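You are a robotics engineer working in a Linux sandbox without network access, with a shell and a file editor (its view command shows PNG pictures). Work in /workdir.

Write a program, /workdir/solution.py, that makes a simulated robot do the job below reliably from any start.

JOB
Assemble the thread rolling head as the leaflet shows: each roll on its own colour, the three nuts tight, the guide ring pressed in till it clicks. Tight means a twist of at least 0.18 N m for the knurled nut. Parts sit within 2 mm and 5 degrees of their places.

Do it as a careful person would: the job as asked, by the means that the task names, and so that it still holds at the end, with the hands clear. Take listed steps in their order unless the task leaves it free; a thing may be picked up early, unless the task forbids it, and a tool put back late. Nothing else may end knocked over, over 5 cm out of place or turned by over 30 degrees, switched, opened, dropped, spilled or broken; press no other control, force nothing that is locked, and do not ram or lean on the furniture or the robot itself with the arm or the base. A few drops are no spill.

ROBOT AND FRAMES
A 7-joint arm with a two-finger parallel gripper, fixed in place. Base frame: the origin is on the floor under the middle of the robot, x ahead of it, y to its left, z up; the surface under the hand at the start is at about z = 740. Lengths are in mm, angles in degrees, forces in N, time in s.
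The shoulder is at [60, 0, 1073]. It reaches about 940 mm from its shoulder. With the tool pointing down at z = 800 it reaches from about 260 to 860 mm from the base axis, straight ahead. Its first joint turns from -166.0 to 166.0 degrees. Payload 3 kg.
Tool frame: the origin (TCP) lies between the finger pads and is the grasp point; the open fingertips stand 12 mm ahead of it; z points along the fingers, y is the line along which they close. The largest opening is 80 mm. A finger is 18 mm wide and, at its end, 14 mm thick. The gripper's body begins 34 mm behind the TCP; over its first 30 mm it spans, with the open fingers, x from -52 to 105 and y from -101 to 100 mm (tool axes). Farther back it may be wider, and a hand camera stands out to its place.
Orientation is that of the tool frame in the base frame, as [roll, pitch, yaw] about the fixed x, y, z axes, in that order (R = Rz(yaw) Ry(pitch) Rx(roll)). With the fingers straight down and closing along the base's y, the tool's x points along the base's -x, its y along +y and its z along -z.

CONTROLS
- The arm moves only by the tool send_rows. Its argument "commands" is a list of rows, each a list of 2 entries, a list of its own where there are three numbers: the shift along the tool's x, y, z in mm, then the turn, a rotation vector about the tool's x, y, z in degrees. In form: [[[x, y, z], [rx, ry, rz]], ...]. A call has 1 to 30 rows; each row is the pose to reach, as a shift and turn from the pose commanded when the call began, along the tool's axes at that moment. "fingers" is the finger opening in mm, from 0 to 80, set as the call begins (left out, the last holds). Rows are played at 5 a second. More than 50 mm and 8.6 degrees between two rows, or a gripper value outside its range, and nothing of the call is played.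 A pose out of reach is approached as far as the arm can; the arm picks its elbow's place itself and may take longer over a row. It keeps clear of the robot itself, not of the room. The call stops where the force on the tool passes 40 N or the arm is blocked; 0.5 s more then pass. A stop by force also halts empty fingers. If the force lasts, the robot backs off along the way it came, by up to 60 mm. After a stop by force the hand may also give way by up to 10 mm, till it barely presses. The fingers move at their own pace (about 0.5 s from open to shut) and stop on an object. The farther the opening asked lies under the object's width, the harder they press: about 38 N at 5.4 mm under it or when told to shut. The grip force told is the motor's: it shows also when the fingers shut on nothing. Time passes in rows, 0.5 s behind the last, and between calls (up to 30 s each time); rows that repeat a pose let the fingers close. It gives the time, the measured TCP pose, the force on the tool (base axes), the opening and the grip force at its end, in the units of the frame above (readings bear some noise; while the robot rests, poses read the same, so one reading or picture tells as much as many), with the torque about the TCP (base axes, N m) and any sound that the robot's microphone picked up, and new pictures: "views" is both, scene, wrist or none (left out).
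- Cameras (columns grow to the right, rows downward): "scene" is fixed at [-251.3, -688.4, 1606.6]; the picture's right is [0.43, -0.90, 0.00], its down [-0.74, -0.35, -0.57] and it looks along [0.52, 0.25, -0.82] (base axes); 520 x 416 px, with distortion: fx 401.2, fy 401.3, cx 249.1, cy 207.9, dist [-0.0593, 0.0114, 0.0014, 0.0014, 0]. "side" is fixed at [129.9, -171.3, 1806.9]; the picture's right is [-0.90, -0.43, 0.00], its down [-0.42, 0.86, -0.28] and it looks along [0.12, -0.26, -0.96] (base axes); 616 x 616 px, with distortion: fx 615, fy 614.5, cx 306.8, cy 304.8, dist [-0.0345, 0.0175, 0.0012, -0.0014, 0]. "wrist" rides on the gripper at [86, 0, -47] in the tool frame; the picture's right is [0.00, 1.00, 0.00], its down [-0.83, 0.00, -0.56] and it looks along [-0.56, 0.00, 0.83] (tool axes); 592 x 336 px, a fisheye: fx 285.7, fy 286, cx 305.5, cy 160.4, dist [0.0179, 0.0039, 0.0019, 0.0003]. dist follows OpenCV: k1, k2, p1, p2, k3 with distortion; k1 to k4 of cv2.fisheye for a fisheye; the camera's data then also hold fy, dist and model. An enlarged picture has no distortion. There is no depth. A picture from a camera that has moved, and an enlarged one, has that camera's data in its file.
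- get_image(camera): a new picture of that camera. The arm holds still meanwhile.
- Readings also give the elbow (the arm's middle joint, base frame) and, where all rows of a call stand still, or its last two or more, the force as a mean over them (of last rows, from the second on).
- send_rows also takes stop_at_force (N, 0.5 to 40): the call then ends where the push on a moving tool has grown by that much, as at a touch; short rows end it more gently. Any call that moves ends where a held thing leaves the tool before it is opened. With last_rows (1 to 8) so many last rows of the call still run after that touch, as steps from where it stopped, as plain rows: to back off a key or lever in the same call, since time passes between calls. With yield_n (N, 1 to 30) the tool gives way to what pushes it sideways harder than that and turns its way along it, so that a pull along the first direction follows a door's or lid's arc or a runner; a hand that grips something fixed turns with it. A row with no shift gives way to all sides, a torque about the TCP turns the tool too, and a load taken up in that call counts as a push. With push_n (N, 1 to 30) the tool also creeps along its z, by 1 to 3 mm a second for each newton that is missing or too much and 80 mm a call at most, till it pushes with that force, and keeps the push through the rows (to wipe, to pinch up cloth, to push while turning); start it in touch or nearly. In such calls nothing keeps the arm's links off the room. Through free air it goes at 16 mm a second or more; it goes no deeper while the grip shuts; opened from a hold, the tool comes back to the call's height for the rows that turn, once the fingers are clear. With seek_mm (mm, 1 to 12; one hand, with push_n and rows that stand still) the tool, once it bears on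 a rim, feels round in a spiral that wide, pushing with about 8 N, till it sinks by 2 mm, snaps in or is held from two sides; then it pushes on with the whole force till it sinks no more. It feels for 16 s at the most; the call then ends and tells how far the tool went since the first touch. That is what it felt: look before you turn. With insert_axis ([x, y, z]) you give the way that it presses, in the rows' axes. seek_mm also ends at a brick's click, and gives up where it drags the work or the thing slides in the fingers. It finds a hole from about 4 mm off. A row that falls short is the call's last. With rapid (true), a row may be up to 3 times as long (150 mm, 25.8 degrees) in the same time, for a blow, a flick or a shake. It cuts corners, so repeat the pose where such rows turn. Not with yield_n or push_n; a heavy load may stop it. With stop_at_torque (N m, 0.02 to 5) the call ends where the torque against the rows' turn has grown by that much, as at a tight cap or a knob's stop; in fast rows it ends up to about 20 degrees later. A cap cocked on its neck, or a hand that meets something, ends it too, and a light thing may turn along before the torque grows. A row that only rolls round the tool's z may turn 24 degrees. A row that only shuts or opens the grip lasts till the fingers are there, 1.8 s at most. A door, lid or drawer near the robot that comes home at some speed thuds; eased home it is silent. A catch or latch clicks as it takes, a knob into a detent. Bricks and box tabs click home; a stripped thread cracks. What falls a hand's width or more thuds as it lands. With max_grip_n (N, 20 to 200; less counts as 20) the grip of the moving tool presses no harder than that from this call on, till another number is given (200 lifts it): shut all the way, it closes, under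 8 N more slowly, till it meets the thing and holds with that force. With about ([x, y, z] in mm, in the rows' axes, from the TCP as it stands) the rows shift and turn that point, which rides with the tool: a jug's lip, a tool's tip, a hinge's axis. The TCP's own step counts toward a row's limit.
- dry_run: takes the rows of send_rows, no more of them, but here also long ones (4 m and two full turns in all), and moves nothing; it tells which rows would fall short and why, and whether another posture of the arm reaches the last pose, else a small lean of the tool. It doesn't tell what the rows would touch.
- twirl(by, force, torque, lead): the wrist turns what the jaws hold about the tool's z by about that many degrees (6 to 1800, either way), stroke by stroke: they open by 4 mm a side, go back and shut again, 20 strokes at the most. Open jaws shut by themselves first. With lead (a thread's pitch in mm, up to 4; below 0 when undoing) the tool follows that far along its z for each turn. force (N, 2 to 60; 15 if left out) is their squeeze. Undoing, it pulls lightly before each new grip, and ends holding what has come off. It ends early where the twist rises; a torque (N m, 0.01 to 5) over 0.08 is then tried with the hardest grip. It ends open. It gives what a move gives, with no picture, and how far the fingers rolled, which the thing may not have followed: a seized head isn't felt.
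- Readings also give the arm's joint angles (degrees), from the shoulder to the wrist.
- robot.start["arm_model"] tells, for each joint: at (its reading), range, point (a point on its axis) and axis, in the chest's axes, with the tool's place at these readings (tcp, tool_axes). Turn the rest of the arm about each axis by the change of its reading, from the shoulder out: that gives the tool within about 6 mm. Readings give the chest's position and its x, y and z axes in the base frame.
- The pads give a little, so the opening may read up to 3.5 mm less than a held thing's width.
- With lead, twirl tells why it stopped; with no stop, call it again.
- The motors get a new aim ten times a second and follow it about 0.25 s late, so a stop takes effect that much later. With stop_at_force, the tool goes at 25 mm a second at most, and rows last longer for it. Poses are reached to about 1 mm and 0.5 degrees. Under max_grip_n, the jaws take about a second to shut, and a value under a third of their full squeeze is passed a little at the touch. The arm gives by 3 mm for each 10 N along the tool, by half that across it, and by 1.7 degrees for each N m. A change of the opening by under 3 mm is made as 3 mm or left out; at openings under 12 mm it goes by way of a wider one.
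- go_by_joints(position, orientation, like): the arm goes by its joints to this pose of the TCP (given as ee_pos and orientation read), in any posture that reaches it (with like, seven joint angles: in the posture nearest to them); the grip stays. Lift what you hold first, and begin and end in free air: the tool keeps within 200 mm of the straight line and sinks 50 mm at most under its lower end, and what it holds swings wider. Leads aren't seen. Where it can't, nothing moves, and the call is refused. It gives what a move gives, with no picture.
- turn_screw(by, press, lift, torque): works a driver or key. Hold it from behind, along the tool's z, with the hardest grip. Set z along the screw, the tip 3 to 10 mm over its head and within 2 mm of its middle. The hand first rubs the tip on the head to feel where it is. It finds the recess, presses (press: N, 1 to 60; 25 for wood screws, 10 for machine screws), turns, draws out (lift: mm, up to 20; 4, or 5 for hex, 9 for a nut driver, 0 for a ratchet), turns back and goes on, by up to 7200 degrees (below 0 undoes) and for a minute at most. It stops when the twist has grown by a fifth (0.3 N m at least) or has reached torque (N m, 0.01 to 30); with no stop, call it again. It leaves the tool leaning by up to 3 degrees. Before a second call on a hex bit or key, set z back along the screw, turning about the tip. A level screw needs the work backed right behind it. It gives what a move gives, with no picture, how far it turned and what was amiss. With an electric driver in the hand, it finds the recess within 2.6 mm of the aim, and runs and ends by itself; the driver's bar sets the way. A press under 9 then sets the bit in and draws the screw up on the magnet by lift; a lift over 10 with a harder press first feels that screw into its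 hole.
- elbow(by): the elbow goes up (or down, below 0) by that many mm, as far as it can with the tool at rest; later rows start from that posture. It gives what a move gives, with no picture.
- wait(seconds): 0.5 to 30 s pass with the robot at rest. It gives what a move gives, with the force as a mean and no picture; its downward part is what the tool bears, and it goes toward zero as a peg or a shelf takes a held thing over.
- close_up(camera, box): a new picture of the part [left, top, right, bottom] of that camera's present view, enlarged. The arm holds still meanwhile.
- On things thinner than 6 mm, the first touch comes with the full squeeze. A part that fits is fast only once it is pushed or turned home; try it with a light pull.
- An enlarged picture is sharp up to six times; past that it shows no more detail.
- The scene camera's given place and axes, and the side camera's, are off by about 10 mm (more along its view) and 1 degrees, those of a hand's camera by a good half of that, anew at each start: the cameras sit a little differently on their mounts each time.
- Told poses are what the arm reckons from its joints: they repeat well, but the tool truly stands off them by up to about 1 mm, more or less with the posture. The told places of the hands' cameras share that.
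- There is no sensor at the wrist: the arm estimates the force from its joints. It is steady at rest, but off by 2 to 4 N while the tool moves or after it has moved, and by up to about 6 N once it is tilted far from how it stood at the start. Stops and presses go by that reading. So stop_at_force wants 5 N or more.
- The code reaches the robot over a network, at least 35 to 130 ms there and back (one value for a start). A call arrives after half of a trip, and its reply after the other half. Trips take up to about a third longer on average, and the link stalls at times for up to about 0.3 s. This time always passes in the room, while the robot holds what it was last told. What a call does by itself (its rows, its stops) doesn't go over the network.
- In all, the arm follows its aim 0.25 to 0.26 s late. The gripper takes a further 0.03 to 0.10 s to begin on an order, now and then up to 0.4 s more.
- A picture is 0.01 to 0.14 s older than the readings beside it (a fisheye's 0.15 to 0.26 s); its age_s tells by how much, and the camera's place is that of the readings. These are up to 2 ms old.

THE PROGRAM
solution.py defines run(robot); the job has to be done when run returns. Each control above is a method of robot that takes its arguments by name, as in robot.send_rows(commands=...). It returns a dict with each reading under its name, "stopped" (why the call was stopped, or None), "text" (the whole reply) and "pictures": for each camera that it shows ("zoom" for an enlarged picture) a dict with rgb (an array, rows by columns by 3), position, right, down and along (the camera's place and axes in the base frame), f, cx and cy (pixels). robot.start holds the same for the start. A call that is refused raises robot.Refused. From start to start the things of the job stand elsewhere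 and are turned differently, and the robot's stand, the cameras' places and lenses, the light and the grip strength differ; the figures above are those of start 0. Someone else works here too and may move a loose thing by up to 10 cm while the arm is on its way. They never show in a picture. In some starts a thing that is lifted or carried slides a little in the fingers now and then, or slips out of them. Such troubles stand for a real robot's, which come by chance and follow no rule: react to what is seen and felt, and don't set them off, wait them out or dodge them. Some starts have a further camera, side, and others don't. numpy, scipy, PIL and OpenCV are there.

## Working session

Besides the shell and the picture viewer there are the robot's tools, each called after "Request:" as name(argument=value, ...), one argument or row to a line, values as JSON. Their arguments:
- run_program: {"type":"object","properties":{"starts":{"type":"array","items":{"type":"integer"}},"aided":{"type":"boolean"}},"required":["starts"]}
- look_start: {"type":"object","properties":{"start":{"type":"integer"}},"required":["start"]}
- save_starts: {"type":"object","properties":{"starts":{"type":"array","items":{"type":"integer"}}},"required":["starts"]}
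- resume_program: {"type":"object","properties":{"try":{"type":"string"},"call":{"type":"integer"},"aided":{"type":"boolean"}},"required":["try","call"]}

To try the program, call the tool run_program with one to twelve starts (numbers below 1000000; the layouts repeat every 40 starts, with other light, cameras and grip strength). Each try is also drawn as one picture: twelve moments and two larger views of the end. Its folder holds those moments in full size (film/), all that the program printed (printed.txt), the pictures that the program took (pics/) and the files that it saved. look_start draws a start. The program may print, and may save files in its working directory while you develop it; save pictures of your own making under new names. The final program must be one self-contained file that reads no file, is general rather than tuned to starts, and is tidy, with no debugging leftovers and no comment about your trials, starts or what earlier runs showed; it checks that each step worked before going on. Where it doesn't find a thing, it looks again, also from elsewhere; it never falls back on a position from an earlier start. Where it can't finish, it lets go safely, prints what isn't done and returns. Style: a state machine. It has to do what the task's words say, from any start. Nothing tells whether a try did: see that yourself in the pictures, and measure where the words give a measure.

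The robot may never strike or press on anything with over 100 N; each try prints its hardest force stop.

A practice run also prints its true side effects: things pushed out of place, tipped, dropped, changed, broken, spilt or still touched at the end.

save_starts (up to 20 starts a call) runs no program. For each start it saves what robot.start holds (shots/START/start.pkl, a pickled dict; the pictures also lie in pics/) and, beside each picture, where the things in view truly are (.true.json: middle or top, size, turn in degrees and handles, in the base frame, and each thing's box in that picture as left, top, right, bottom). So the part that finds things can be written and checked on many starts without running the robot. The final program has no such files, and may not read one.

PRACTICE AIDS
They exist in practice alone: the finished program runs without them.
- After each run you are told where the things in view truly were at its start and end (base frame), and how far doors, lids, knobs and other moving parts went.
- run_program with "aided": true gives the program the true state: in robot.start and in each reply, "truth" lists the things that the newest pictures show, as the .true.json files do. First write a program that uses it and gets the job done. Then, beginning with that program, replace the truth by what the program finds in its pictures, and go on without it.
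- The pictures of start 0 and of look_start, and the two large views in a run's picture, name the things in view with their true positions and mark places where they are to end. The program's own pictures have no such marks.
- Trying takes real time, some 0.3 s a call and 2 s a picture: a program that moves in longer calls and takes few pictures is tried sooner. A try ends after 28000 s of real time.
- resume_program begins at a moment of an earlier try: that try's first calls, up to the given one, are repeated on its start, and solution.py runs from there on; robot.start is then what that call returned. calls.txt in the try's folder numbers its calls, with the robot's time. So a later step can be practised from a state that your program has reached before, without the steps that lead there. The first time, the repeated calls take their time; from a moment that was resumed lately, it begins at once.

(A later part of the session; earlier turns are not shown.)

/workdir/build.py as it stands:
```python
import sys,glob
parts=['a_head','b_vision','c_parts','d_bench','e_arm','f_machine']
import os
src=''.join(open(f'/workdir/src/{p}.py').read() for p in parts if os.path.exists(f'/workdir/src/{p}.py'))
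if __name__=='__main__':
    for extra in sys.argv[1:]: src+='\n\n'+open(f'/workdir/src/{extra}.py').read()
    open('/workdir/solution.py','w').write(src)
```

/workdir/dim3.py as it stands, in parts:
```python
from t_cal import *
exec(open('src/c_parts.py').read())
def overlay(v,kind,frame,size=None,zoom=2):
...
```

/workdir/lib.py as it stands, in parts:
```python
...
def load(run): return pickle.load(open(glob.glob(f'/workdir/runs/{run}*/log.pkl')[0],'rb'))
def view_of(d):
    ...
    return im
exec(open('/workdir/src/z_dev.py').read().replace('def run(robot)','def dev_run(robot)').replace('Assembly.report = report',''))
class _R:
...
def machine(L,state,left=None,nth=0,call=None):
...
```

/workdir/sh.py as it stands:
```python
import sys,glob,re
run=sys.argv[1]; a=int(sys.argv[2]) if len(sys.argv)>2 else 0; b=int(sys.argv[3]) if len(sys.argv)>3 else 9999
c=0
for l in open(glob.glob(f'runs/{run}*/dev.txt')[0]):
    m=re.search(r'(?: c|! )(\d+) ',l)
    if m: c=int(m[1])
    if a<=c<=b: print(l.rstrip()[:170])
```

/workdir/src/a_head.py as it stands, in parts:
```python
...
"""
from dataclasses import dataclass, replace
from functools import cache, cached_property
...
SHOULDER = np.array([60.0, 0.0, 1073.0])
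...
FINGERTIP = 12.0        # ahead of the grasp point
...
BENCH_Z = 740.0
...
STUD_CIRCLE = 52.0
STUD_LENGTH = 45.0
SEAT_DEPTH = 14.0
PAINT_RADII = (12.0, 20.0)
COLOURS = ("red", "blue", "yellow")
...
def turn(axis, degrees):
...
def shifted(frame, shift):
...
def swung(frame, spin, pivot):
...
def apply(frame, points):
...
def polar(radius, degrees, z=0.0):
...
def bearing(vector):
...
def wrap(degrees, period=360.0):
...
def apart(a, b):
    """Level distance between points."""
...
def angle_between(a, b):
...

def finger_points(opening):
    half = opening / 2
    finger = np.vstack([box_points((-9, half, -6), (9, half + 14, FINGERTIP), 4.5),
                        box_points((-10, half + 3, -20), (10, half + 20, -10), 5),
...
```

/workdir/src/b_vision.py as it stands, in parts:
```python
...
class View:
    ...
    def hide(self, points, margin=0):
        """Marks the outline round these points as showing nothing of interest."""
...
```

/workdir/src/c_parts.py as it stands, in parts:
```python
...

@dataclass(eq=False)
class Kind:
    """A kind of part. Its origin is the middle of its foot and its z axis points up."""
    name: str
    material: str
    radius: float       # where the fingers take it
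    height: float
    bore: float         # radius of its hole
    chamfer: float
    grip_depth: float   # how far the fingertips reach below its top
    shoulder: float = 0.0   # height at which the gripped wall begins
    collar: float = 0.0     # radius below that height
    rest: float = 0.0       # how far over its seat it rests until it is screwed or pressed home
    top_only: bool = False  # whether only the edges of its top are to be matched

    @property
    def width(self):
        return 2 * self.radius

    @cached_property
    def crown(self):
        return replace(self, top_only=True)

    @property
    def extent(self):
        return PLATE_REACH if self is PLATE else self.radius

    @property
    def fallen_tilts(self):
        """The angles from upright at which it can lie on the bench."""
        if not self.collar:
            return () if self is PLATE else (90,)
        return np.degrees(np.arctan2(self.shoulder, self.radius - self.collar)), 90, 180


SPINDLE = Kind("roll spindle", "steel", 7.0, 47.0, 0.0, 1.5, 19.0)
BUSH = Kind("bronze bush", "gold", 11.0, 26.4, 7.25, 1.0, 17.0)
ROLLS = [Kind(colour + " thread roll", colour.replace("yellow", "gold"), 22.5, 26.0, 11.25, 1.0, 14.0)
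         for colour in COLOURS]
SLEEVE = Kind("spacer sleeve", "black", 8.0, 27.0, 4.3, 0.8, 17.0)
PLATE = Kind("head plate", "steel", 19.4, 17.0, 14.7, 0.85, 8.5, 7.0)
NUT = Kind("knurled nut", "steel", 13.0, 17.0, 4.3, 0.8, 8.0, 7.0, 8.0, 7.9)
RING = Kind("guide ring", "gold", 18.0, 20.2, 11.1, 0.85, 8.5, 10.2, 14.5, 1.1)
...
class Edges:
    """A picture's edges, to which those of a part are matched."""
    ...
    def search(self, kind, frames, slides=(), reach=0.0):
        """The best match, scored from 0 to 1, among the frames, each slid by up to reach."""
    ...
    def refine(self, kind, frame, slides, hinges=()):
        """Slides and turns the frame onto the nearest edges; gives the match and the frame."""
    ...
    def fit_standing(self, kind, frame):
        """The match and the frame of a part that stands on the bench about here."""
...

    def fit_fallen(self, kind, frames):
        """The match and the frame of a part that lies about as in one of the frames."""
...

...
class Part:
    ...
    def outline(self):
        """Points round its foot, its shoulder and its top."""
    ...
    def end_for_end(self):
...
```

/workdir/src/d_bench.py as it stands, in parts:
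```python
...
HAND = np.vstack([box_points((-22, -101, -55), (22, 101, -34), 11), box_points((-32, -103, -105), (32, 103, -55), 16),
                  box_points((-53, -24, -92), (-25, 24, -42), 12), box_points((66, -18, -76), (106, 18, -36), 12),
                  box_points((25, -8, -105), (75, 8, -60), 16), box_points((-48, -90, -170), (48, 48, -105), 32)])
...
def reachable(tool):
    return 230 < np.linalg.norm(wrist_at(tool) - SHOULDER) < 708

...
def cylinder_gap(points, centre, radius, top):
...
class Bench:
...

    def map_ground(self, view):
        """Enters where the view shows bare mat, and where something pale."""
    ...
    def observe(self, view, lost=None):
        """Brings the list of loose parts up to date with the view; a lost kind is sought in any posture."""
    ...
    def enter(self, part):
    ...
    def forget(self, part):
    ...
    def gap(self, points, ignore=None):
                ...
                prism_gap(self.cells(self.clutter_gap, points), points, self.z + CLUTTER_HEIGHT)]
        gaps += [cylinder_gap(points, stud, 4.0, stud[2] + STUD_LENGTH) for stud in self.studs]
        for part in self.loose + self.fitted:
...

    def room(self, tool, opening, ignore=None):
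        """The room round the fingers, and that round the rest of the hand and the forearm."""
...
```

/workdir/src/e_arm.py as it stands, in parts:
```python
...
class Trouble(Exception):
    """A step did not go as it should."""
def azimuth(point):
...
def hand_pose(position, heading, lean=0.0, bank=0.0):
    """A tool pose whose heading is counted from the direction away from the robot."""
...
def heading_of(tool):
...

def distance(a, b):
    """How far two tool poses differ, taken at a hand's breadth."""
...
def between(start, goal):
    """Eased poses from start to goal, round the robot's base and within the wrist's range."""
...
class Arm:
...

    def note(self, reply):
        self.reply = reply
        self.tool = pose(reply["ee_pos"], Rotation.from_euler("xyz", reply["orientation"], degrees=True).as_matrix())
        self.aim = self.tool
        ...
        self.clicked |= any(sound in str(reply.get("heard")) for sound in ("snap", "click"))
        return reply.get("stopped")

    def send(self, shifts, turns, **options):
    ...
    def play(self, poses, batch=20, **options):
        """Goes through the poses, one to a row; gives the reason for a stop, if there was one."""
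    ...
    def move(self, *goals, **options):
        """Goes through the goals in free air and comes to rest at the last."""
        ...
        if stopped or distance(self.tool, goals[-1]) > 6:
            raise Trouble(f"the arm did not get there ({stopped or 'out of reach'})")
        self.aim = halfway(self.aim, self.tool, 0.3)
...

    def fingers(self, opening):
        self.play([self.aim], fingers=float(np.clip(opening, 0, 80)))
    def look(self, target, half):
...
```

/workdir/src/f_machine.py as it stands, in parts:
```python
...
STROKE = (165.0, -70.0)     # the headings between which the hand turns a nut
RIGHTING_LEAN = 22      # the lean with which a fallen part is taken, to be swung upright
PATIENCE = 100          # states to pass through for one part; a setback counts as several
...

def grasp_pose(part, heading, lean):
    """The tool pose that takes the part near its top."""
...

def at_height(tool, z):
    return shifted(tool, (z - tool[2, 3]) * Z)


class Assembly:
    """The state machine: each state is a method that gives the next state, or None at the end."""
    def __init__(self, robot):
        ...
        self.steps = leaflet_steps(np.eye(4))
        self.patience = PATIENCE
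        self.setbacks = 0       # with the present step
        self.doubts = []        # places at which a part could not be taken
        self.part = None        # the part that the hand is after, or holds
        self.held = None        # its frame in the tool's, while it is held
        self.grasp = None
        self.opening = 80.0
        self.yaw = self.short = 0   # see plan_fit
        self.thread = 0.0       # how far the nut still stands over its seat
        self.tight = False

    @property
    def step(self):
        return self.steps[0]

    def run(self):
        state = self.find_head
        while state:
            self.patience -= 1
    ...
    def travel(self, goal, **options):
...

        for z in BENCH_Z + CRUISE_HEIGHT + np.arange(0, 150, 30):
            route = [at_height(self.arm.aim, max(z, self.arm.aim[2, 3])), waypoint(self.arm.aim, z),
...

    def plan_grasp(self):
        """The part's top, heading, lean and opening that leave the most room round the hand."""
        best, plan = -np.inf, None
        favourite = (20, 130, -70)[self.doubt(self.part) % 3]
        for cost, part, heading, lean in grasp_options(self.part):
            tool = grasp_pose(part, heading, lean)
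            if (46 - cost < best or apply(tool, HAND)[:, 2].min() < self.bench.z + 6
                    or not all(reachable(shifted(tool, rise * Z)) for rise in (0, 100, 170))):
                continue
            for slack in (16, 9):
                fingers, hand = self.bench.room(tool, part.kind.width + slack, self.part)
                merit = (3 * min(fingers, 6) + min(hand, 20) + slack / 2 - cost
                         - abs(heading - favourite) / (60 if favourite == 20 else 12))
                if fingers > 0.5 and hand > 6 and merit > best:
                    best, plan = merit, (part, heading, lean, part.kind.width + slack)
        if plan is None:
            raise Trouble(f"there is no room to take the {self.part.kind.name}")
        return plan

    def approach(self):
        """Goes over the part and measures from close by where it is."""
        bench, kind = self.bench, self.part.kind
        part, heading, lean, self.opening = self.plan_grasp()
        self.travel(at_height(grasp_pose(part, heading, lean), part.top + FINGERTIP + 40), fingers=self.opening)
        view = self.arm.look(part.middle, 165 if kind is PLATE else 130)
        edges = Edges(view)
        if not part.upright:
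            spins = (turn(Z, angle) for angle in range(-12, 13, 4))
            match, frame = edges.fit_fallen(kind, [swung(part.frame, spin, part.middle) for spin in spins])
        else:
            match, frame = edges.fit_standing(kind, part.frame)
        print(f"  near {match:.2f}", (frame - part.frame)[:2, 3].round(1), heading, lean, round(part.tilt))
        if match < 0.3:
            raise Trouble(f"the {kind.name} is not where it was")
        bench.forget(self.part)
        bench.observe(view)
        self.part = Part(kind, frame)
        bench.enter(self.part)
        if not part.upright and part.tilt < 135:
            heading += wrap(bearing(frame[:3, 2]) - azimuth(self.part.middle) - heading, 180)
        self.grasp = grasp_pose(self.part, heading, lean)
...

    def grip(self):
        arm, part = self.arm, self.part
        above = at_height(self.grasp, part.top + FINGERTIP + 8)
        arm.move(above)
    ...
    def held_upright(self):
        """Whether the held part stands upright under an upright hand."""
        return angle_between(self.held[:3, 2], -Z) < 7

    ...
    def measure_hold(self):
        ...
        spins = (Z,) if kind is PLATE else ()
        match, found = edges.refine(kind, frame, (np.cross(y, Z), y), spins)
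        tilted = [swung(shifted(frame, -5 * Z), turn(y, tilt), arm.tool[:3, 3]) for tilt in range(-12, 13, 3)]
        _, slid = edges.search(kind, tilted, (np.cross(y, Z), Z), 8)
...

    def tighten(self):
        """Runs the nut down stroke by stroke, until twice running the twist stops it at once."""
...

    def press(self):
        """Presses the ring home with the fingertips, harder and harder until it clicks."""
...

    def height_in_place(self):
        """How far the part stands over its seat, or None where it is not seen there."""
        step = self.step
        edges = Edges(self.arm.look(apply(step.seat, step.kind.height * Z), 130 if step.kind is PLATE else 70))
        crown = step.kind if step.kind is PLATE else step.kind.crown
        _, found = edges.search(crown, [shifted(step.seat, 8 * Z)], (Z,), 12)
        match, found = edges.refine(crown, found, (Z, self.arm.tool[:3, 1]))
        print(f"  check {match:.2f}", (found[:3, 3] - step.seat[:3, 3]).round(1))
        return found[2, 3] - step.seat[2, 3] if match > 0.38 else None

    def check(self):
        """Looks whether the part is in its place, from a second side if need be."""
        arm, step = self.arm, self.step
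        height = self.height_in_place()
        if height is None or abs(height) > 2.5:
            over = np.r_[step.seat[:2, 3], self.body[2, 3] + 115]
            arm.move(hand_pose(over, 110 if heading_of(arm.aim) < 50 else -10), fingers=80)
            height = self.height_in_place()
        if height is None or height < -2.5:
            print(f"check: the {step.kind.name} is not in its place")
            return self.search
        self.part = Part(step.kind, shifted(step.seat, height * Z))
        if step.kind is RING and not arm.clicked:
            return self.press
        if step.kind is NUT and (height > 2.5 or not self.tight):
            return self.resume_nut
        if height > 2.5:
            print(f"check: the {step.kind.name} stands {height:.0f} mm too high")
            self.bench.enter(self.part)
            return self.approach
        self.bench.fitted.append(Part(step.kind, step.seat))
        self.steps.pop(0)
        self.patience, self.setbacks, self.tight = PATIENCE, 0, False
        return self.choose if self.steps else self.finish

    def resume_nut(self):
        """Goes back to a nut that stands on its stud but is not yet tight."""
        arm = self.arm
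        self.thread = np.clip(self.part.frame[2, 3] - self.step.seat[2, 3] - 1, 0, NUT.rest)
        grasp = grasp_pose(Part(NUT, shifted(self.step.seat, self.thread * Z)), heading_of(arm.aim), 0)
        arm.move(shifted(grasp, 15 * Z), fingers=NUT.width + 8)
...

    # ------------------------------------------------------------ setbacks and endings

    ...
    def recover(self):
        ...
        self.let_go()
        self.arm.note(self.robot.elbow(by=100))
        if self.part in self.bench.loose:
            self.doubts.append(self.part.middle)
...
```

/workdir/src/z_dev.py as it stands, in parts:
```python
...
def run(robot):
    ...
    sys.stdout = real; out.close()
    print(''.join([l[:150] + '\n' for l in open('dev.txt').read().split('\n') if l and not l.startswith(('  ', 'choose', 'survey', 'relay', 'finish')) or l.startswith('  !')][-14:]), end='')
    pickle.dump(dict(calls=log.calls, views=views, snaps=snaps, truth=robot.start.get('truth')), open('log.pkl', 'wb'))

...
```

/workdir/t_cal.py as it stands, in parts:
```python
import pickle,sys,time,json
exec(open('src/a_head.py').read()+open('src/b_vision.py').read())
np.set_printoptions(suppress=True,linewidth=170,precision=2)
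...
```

View /workdir/v/a.png

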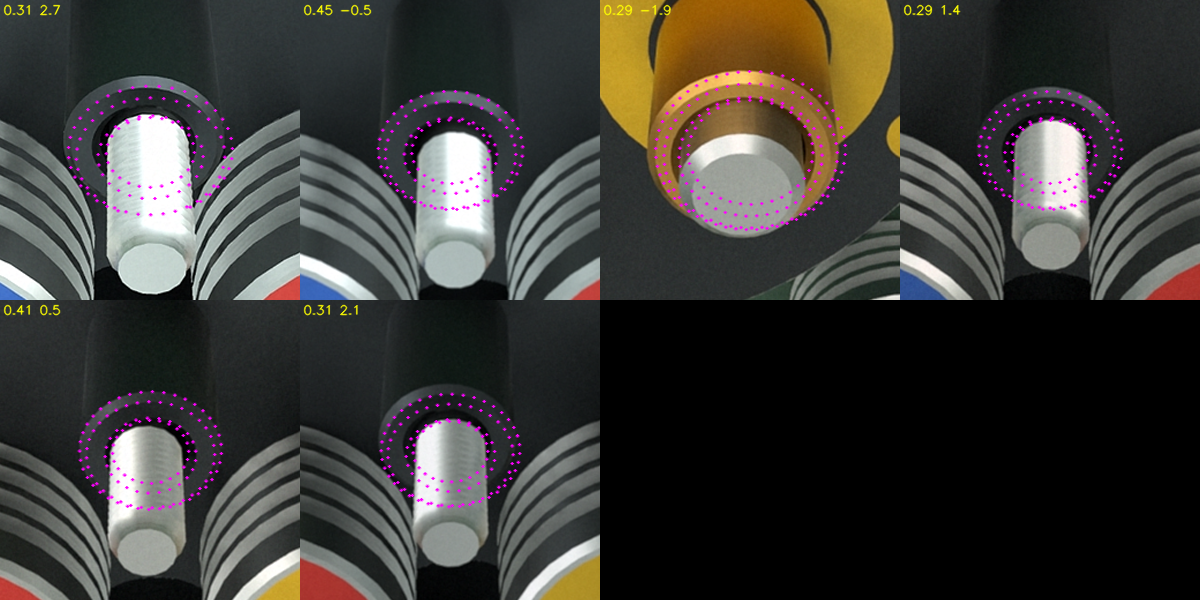

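```bash
cd /workdir && python3 - <<'E'
p='src/c_parts.py'; s=open(p).read()
s=s.replace('"gold", 11.0, 26.4,','"gold", 11.0, 26.0,')
s=s.replace('''    def fit_fallen(''','''    def fit_seated(self, kind, seat):
        """The match and the frame of a part that sits in this place, or higher."""
        crown = kind if kind is PLATE else kind.crown
        across = self.view.axes[:, 0]
        _, frame = self.search(crown, [shifted(seat, 8 * Z + aside * across) for aside in np.linspace(-1.5, 1.5, 11)], (Z,), 12)
        return self.refine(crown, frame, (Z, across))

    def fit_fallen(''')
open(p,'w').write(s)

p='src/d_bench.py'; s=open(p).read()
s=s.replace("SHOULDER) < 708","SHOULDER) < 712")
s=s.replace('''    def map_ground(''','''    def hide_pins(self, view, level):
        """Hides what stands out of the studs and the spindles over this level."""
        rim = np.arange(0, 360, 15)
        pins = [(stud, STUD_RADIUS, stud[2] + STUD_LENGTH) for stud in self.studs]
        pins += [(part.middle, SPINDLE.radius, part.top) for part in self.fitted if part.kind is SPINDLE]
        for place, radius, top in pins:
            if top > level + 2:
                view.hide(place * [1, 1, 0] + np.vstack([polar(radius + 0.8, rim, z) for z in (level + 2, top)]))

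    def map_ground(''')
s=s.replace("cylinder_gap(points, stud, 4.0,","cylinder_gap(points, stud, STUD_RADIUS,")
open(p,'w').write(s)
p='src/a_head.py'; s=open(p).read()
s=s.replace("STUD_LENGTH = 45.0\n","STUD_LENGTH = 45.0\nSTUD_RADIUS = 4.0\n")
open(p,'w').write(s)

p='src/e_arm.py'; s=open(p).read()
s=s.replace('''    def note(self, reply):
''','''    def note(self, reply):
        """Takes in a reply; gives the reason why the call ended early, if it did."""
''')
s=s.replace('''        return reply.get("stopped")
''','''        return reply.get("stopped") or ("out of reach" if "out of reach" in reply.get("text", "") else None)
''')
s=s.replace('''    def fingers(self''','''    def unwind(self):
        """Takes up the plain posture, high over the bench, if the joints at the shoulder have wound up."""
        around = azimuth(self.tool[:3, 3])
        if abs(self.reply["joint angles"][0] - around) < 65:
            return
        plain = hand_pose(SHOULDER * [1, 1, 0] + polar(543, around, 1060), 0)
        self.move(at_height(self.aim, max(self.aim[2, 3], 1020)))
        self.play(between(self.aim, plain))
        orientation = Rotation.from_matrix(plain[:3, :3]).as_euler("xyz", degrees=True)
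        with suppress(self.robot.Refused):
            self.note(self.robot.go_by_joints(position=plain[:3, 3].tolist(), orientation=orientation.tolist(),
                                              like=[around, 0, 0, 120, 0, 60, 0]))

    def fingers(self''')
s=s.replace('''def distance(a, b):''','''def at_height(tool, z):
    return shifted(tool, (z - tool[2, 3]) * Z)


def distance(a, b):''')
s=s.replace("({stopped or 'out of reach'})","({stopped or 'it fell short'})")
open(p,'w').write(s)
p='src/a_head.py'; s=open(p).read()
s=s.replace("from dataclasses import","from contextlib import suppress\nfrom dataclasses import")
open(p,'w').write(s)

p='src/f_machine.py'; s=open(p).read()
old=s[s.index('def grasp_pose'):s.index('class Assembly')]
new='''@dataclass
class Grasp:
    """A way to take a part near its top."""
    part: Part
    heading: float
    lean: float = 0.0
    bank: float = 0.0
    cost: float = 0.0

    @cached_property
    def tool(self):
        part, kind = self.part, self.part.kind
        place = apply(part.frame, (kind.height - kind.grip_depth / 2) * Z)
        tips = part.top - kind.grip_depth if part.upright else max(place[2] - 12, part.outline[:, 2].min() + 1.5)
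        cos, sin, _ = polar(1, abs(self.lean))
        return hand_pose(np.r_[place[:2], tips + FINGERTIP * cos + 9 * sin], self.heading, self.lean, self.bank)

    def onto(self, part):
        """The same grasp for the part as it has been measured anew."""
        heading = self.heading
        if not part.upright and part.tilt < 135:
            heading += wrap(bearing(part.frame[:3, 2]) - azimuth(part.middle) - heading, 180)
        return replace(self, part=part, heading=heading)


def grasps(part):
    """The ways to take the part; the more that remains to be done after one, the more it costs."""
    if part.upright:
        ways, ideal = [(0, part, heading) for heading in HEADINGS], 0
    elif part.tilt > 135:
        ways, ideal = [(0, part, heading) for heading in HEADINGS], RIGHTING_LEAN
    else:
        away = bearing(part.frame[:3, 2]) - azimuth(part.middle)
        other_way = (25, part) if part.kind.collar else (0, part.end_for_end())
        ways, ideal = [(0, part, wrap(away + 135) + 45), (*other_way, wrap(away - 45) + 45)], RIGHTING_LEAN
    for bank in (0, 6, -6, 12, -12, 18, -18)[:3 if part.kind is PLATE else None]:
        for lean in sorted((0, -10, 10, -20, 16, RIGHTING_LEAN, -25, 26, -30, -35, -40), key=lambda lean: abs(lean - ideal)):
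            detour = (8 if part.upright else 25) * bool(lean != ideal or bank) + abs(lean - ideal) / 3 + abs(bank)
            yield from (Grasp(way, heading, lean, bank, cost + detour) for cost, way, heading in ways if -100 <= heading <= 190)


'''
s=s.replace(old,new)
s=s.replace('''        for z in BENCH_Z + CRUISE_HEIGHT + np.arange(0, 150, 30):''','''        if self.held is None:
            self.arm.unwind()
        for z in BENCH_Z + CRUISE_HEIGHT + np.arange(0, 150, 30):''')
old=s[s.index('    def plan_grasp'):s.index('    def grip(')]
new='''    def plan_grasp(self):
        """The cheapest grasp, and the opening for it, that leaves room round the hand."""
        best, plan = -np.inf, None
        favourite = (20, 130, -70)[self.doubt(self.part) % 3]
        for grasp in grasps(self.part):
            if 46 - grasp.cost < best or not all(reachable(shifted(grasp.tool, rise * Z)) for rise in (0, 100, 170)):
                continue
            for slack in (16, 9):
                opening = self.part.kind.width + slack
                if self.bench.height_over(grasp.tool, opening) < 0:
                    continue
                fingers, hand = self.bench.room(grasp.tool, opening, self.part)
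                merit = (3 * min(fingers, 6) + min(hand, 20) + slack / 2 - grasp.cost
                         - abs(grasp.heading - favourite) / (60 if favourite == 20 else 12))
                if fingers > 0.5 and hand > 5 and merit > best:
                    best, plan = merit, (grasp, opening)
        if plan is None:
            raise Trouble(f"there is no room to take the {self.part.kind.name}")
        return plan

    def approach(self):
        """Goes over the part and measures from close by where it is."""
        bench, kind = self.bench, self.part.kind
        grasp, self.opening = self.plan_grasp()
        part = grasp.part
        self.travel(at_height(grasp.tool, part.top + FINGERTIP + 40), fingers=self.opening)
        view = self.arm.look(part.middle, 165 if kind is PLATE else 130)
        edges = Edges(view)
        if part.upright:
            match, frame = edges.fit_standing(kind, part.frame)
        else:
            spins = (turn(Z, angle) for angle in range(-12, 13, 4))
            match, frame = edges.fit_fallen(kind, [swung(part.frame, spin, part.middle) for spin in spins])
        print(f"  near {match:.2f}", (frame - part.frame)[:2, 3].round(1), round(grasp.heading), grasp.lean, grasp.bank, round(part.tilt))
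        if match < 0.3:
            raise Trouble(f"the {kind.name} is not where it was")
        bench.forget(self.part)
        bench.observe(view)
        self.part = Part(kind, frame)
        bench.enter(self.part)
        self.grasp = grasp.onto(self.part).tool
        return self.grip if min(bench.room(self.grasp, self.opening, self.part)) > -0.5 else self.approach

'''
s=s.replace(old,new)
s=s.replace("above = at_height(self.grasp, part.top + FINGERTIP + 8)","above = at_height(self.grasp, part.top + FINGERTIP + 12)")
s=s.replace("return angle_between(self.held[:3, 2], -Z) < 7","return angle_between(self.held[:3, 2], -Z) < 5")
s=s.replace('''        match, found = edges.refine(kind, frame, (np.cross(y, Z), y), spins)
''','''        _, found = edges.search(kind, [frame], (np.cross(y, Z),), 2.5)
        match, found = edges.refine(kind, found, (np.cross(y, Z), y), spins)
''')
s=s.replace('''        self.held = None
        arm.fingers(kind.width + 6)
        if kind is NUT:
            self.thread = NUT.rest
            return self.tighten
        return self.withdraw
''','''        self.placed, self.held = self.holding(), None
        arm.fingers(kind.width + 6)
        return self.tighten if kind is NUT else self.withdraw
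''')
old=s[s.index('    def tighten'):s.index('    def press')]
new='''    def turn_nut(self, degrees, pace, **options):
        """Turns the nut, following its thread; gives the reason for a stop and the angle turned."""
        before = heading_of(self.arm.aim)
        stopped = self.arm.roll(degrees, pace, np.clip(self.thread, 0, THREAD_PITCH * degrees / 360), **options)
        turned = before - heading_of(self.arm.aim)
        self.thread -= THREAD_PITCH * turned / 360
        print("  stroke", round(turned), round(self.thread, 2), self.arm.reply["moment"], self.arm.reply["force"], self.arm.width, stopped and stopped[:90])
        return stopped, turned

    def tighten(self):
        """Runs the nut down; it is tight once the twist is met at once and the fingers have slipped on it."""
        stroke = STROKE[0] - STROKE[1]
        while self.thread > -3:
            self.regrip_nut(max(self.thread, 0))
            if self.thread > 0.5 + THREAD_PITCH * stroke / 360:
                self.turn_nut(stroke, 23, stop_at_torque=1.5 * TIGHT_TWIST)
            else:
                stopped, turned = self.turn_nut(stroke - FIRM_TURN, 8, stop_at_torque=TIGHT_TWIST)
                _, slipped = self.turn_nut(FIRM_TURN, 3)
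                self.tight = bool(stopped) and turned < 45 and slipped > FIRM_TURN / 2 and self.thread < 0
                if self.tight:
                    self.arm.fingers(NUT.width + 8)
                    return self.withdraw
            self.patience -= 1
            if self.patience < 0:
                break
        raise Trouble("the nut does not get tight")

'''
s=s.replace(old,new)
old=s[s.index('    def height_in_place'):s.index('    # ------------------------------------------------------------ setbacks')]
new='''    def height_in_place(self):
        """How far the part stands over its seat, or None where it is not seen there."""
        kind, seat = self.step.kind, self.step.seat
        view = self.arm.look(apply(seat, kind.height * Z), 130 if kind is PLATE else 70)
        self.bench.hide_pins(view, seat[2, 3] + kind.height)
        match, found = Edges(view).fit_seated(kind, seat)
        print(f"  check {match:.2f}", (found[:3, 3] - seat[:3, 3]).round(1))
        return found[2, 3] - seat[2, 3] if match > 0.4 else None

    def check(self):
        """Looks whether the part is in its place, from a second side if need be."""
        arm, step = self.arm, self.step
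        height = self.height_in_place()
        if height is None or abs(height) > 2.5:
            over = np.r_[step.seat[:2, 3], self.body[2, 3] + 115]
            arm.move(hand_pose(over, 110 if heading_of(arm.aim) < 50 else -10), fingers=80)
            height = self.height_in_place()
        if height is None and not self.placed:
            print(f"check: the {step.kind.name} is not in its place")
            self.thread = NUT.rest
            return self.search
        height = height or 0.0
        self.part = Part(step.kind, shifted(step.seat, height * Z))
        if step.kind is RING and not arm.clicked:
            return self.press
        if step.kind is NUT and (height > 2.5 or not self.tight):
            self.thread = max(self.thread, min(height, NUT.rest))
            return self.resume_nut
        if height > 2.5:
            print(f"check: the {step.kind.name} stands {height:.0f} mm too high")
            self.placed = False
            self.bench.enter(self.part)
            return self.approach
        self.bench.fitted.append(Part(step.kind, step.seat))
        self.steps.pop(0)
        self.begin_step()
        return self.choose if self.steps else self.finish

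    def resume_nut(self):
        """Goes back to a nut that stands on its stud but is not yet tight."""
        arm = self.arm
        grasp = Grasp(Part(NUT, shifted(self.step.seat, max(self.thread, 0) * Z)), heading_of(arm.aim))
        arm.move(shifted(grasp.tool, 15 * Z), fingers=NUT.width + 8)
        if arm.lower(15, 10, 4):
            raise Trouble("the fingers met something")
        return self.tighten

'''
s=s.replace(old,new)
old=s[s.index('        self.patience = PATIENCE\n'):s.index('    @property\n    def step')]
new='''        self.doubts = []        # places at which a part could not be taken
        self.part = None        # the part that the hand is after, or holds
        self.held = None        # its frame in the tool's, while it is held
        self.grasp = None       # the tool's pose for taking it
        self.opening = 80.0
        self.yaw = self.short = 0   # see plan_fit
        self.begin_step()

    def begin_step(self):
        self.patience = PATIENCE
        self.setbacks = 0
        self.placed = False     # whether the part was felt to go into its place
        self.thread = NUT.rest  # how far a nut still stands over its seat
        self.tight = False

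'''
s=s.replace(old,new)
s=s.replace("RIGHTING_LEAN = 22","FIRM_TURN = 60.0        # the last turn on a seated nut, long enough for the fingers to slip\nRIGHTING_LEAN = 22")
s=s.replace("        self.arm.note(self.robot.elbow(by=100))\n","")
open(p,'w').write(s)

p='src/d_bench.py'; s=open(p).read()
s=s.replace('''    def room(''','''    def height_over(self, tool, opening):
        """How far the hand could sink and still keep clear of the bench's top."""
        return min(apply(tool, np.vstack(finger_points(opening)))[:, 2].min() - 1, apply(tool, HAND)[:, 2].min() - 6) - self.z

    def room(''')
open(p,'w').write(s)
p='src/a_head.py'; s=open(p).read()
s=s.replace('''def finger_points(opening):
''','''@cache
def finger_points(opening):
''')
open(p,'w').write(s)
E
python3 - <<'E'
from lib import *
import collections
R=collections.defaultdict(list); A=collections.defaultdict(list)
for run in ('013_start0','013_start1','013_start3','013_start4','013_start5','013_start6'):
  L=load(run)
  for d in L['views']:
    if d['state']=='check':
        m=machine(L,'check',nth=0,call=d['call']-2) if 0 else None
        sn=[s for s in L['snaps'] if s[0]<d['call']][-1]; m=Assembly(_R); restore(m,sn[3])
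        v=view_of(d); k=m.step.kind; seat=m.step.seat
        m.bench.hide_pins(v,seat[2,3]+k.height); e=Edges(v)
        a,f=e.fit_seated(k,seat); R[k.name.split()[-1]].append((a,f[2,3]-seat[2,3]))
        # absent: the next kind's part on the same axis
        for st in m.steps[1:]:
            if apart(st.seat[:3,3],seat[:3,3])<1 and st.kind is not PLATE and not(st.kind is NUT):
                v=view_of(d); m.bench.fitted.append(Part(k,seat)); m.bench.hide_pins(v,st.seat[2,3]+st.kind.height)
                a,f=Edges(v).fit_seated(st.kind,st.seat); A[st.kind.name.split()[-1]].append((a,f[2,3]-st.seat[2,3])); break
for k in R: a=np.array(R[k]); print(k,np.sort(a[:,0])[:5],np.sort(a[:,1])[[0,1,-2,-1]])
for k in A: a=np.array(A[k]); print('absent',k,a[np.argsort(-a[:,0])[:4]].tolist())
L=load('013_start6'); m=machine(L,'approach',2); t=time.time(); g,o=m.plan_grasp(); print(g.heading,g.lean,g.bank,o,m.bench.room(g.tool,o,m.part),time.time()-t)
m=machine(L,'approach',17); t=time.time(); g,o=m.plan_grasp(); print(g.heading,g.lean,g.bank,o,time.time()-t)
E
```

```text
Traceback (most recent call last):
  File "<stdin>", line 9, in <module>
NameError: name '_R' is not defined. Did you mean: 'R'?
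```

```bash
cd /workdir && sed -i 's/\b_R\b/Fake/g' lib.py && cat > t_chk.py <<'E'
from lib import *
import collections
R=collections.defaultdict(list); A=collections.defaultdict(list)
for run in sys.argv[1:]:
  L=load(run)
  for d in L['views']:
    if d['state']=='check':
        sn=[s for s in L['snaps'] if s[0]<d['call']][-1]; m=Assembly(Fake); restore(m,sn[3])
        v=view_of(d); k=m.step.kind; seat=m.step.seat
        m.bench.hide_pins(v,seat[2,3]+k.height); e=Edges(v)
        a,f=e.fit_seated(k,seat); R[k.name.split()[-1]].append((a,f[2,3]-seat[2,3]))
        for st in m.steps[1:]:
            if apart(st.seat[:3,3],seat[:3,3])<1 and st.kind is not PLATE and not(st.kind is NUT):
                v=view_of(d); m.bench.fitted.append(Part(k,seat)); m.bench.hide_pins(v,st.seat[2,3]+st.kind.height)
                a,f=Edges(v).fit_seated(st.kind,st.seat); A[st.kind.name.split()[-1]].append((a,f[2,3]-st.seat[2,3])); break
for k in R: a=np.array(R[k]); print(k,np.sort(a[:,0])[:5],np.sort(a[:,1])[[0,1,-2,-1]])
for k in A: a=np.array(A[k]); print('absent',k,a[np.argsort(-a[:,0])[:4]].round(2).tolist())
E
python3 t_chk.py 013_start{0,1,3,4,5,6}; python3 - <<'E'
from lib import *
L=load('013_start6'); m=machine(L,'approach',2); t=time.time(); g,o=m.plan_grasp(); print(g.heading,g.lean,g.bank,o,m.bench.room(g.tool,o,m.part),time.time()-t)
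m=machine(L,'approach',17); t=time.time(); g,o=m.plan_grasp(); print(g.heading,g.lean,g.bank,o,time.time()-t)
E
```

```text
spindle [0.71 0.73 0.73 0.75 0.75] [-0.28 -0.21  0.61  0.65]
bush [0.64 0.67 0.7  0.71 0.71] [-1.47 -0.97  0.93  1.  ]
roll [0.62 0.67 0.69 0.72 0.72] [-0.93 -0.51  0.9   1.33]
sleeve [0.53 0.53 0.58 0.6  0.61] [-0.57 -0.56  0.98  1.41]
plate [0.6  0.65 0.66 0.66 0.67] [-0.17  0.14  0.61  0.65]
nut [0.47 0.51 0.53 0.53 0.53] [-0.64 -0.53  0.15  0.36]
ring [0.69 0.72 0.74 0.76 0.77] [-0.87 -0.77 -0.14  0.36]
absent bush [[0.29, 13.38], [0.27, 13.39], [0.27, 13.53], [0.26, 13.99]]
absent roll [[0.18, -0.25], [0.18, 0.81], [0.18, -1.18], [0.18, -0.45]]
absent ring [[0.31, -4.03], [0.27, -3.94], [0.27, -4.7], [0.25, -4.32]]
50 26 -6 42.0 (np.float64(17.32249611359414), np.float64(10.737400729669664)) 1.0093858242034912
-60 0 0 30.0 0.15309476852416992
```

```bash
cd /workdir && python3 - <<'E'
p='src/z_dev.py'; s=open(p).read()
s=s.replace("""if l and not l.startswith(('  ', 'choose', 'survey', 'relay', 'finish')) or l.startswith('  !')][-14:]""","""if l and not l.startswith(('  ', 'choose', 'survey', 'finish', 'recover', 'The head', 'carry: the arm did not get there (stopped')) or l.startswith('  !') and 'sank' not in l and 'snap' not in l][-8:]""")
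s=s.replace("l[:150] + '\\n'","l[:110] + '\\n'")
open(p,'w').write(s)
E
python3 build.py z_dev
```

```text
(no output)
```

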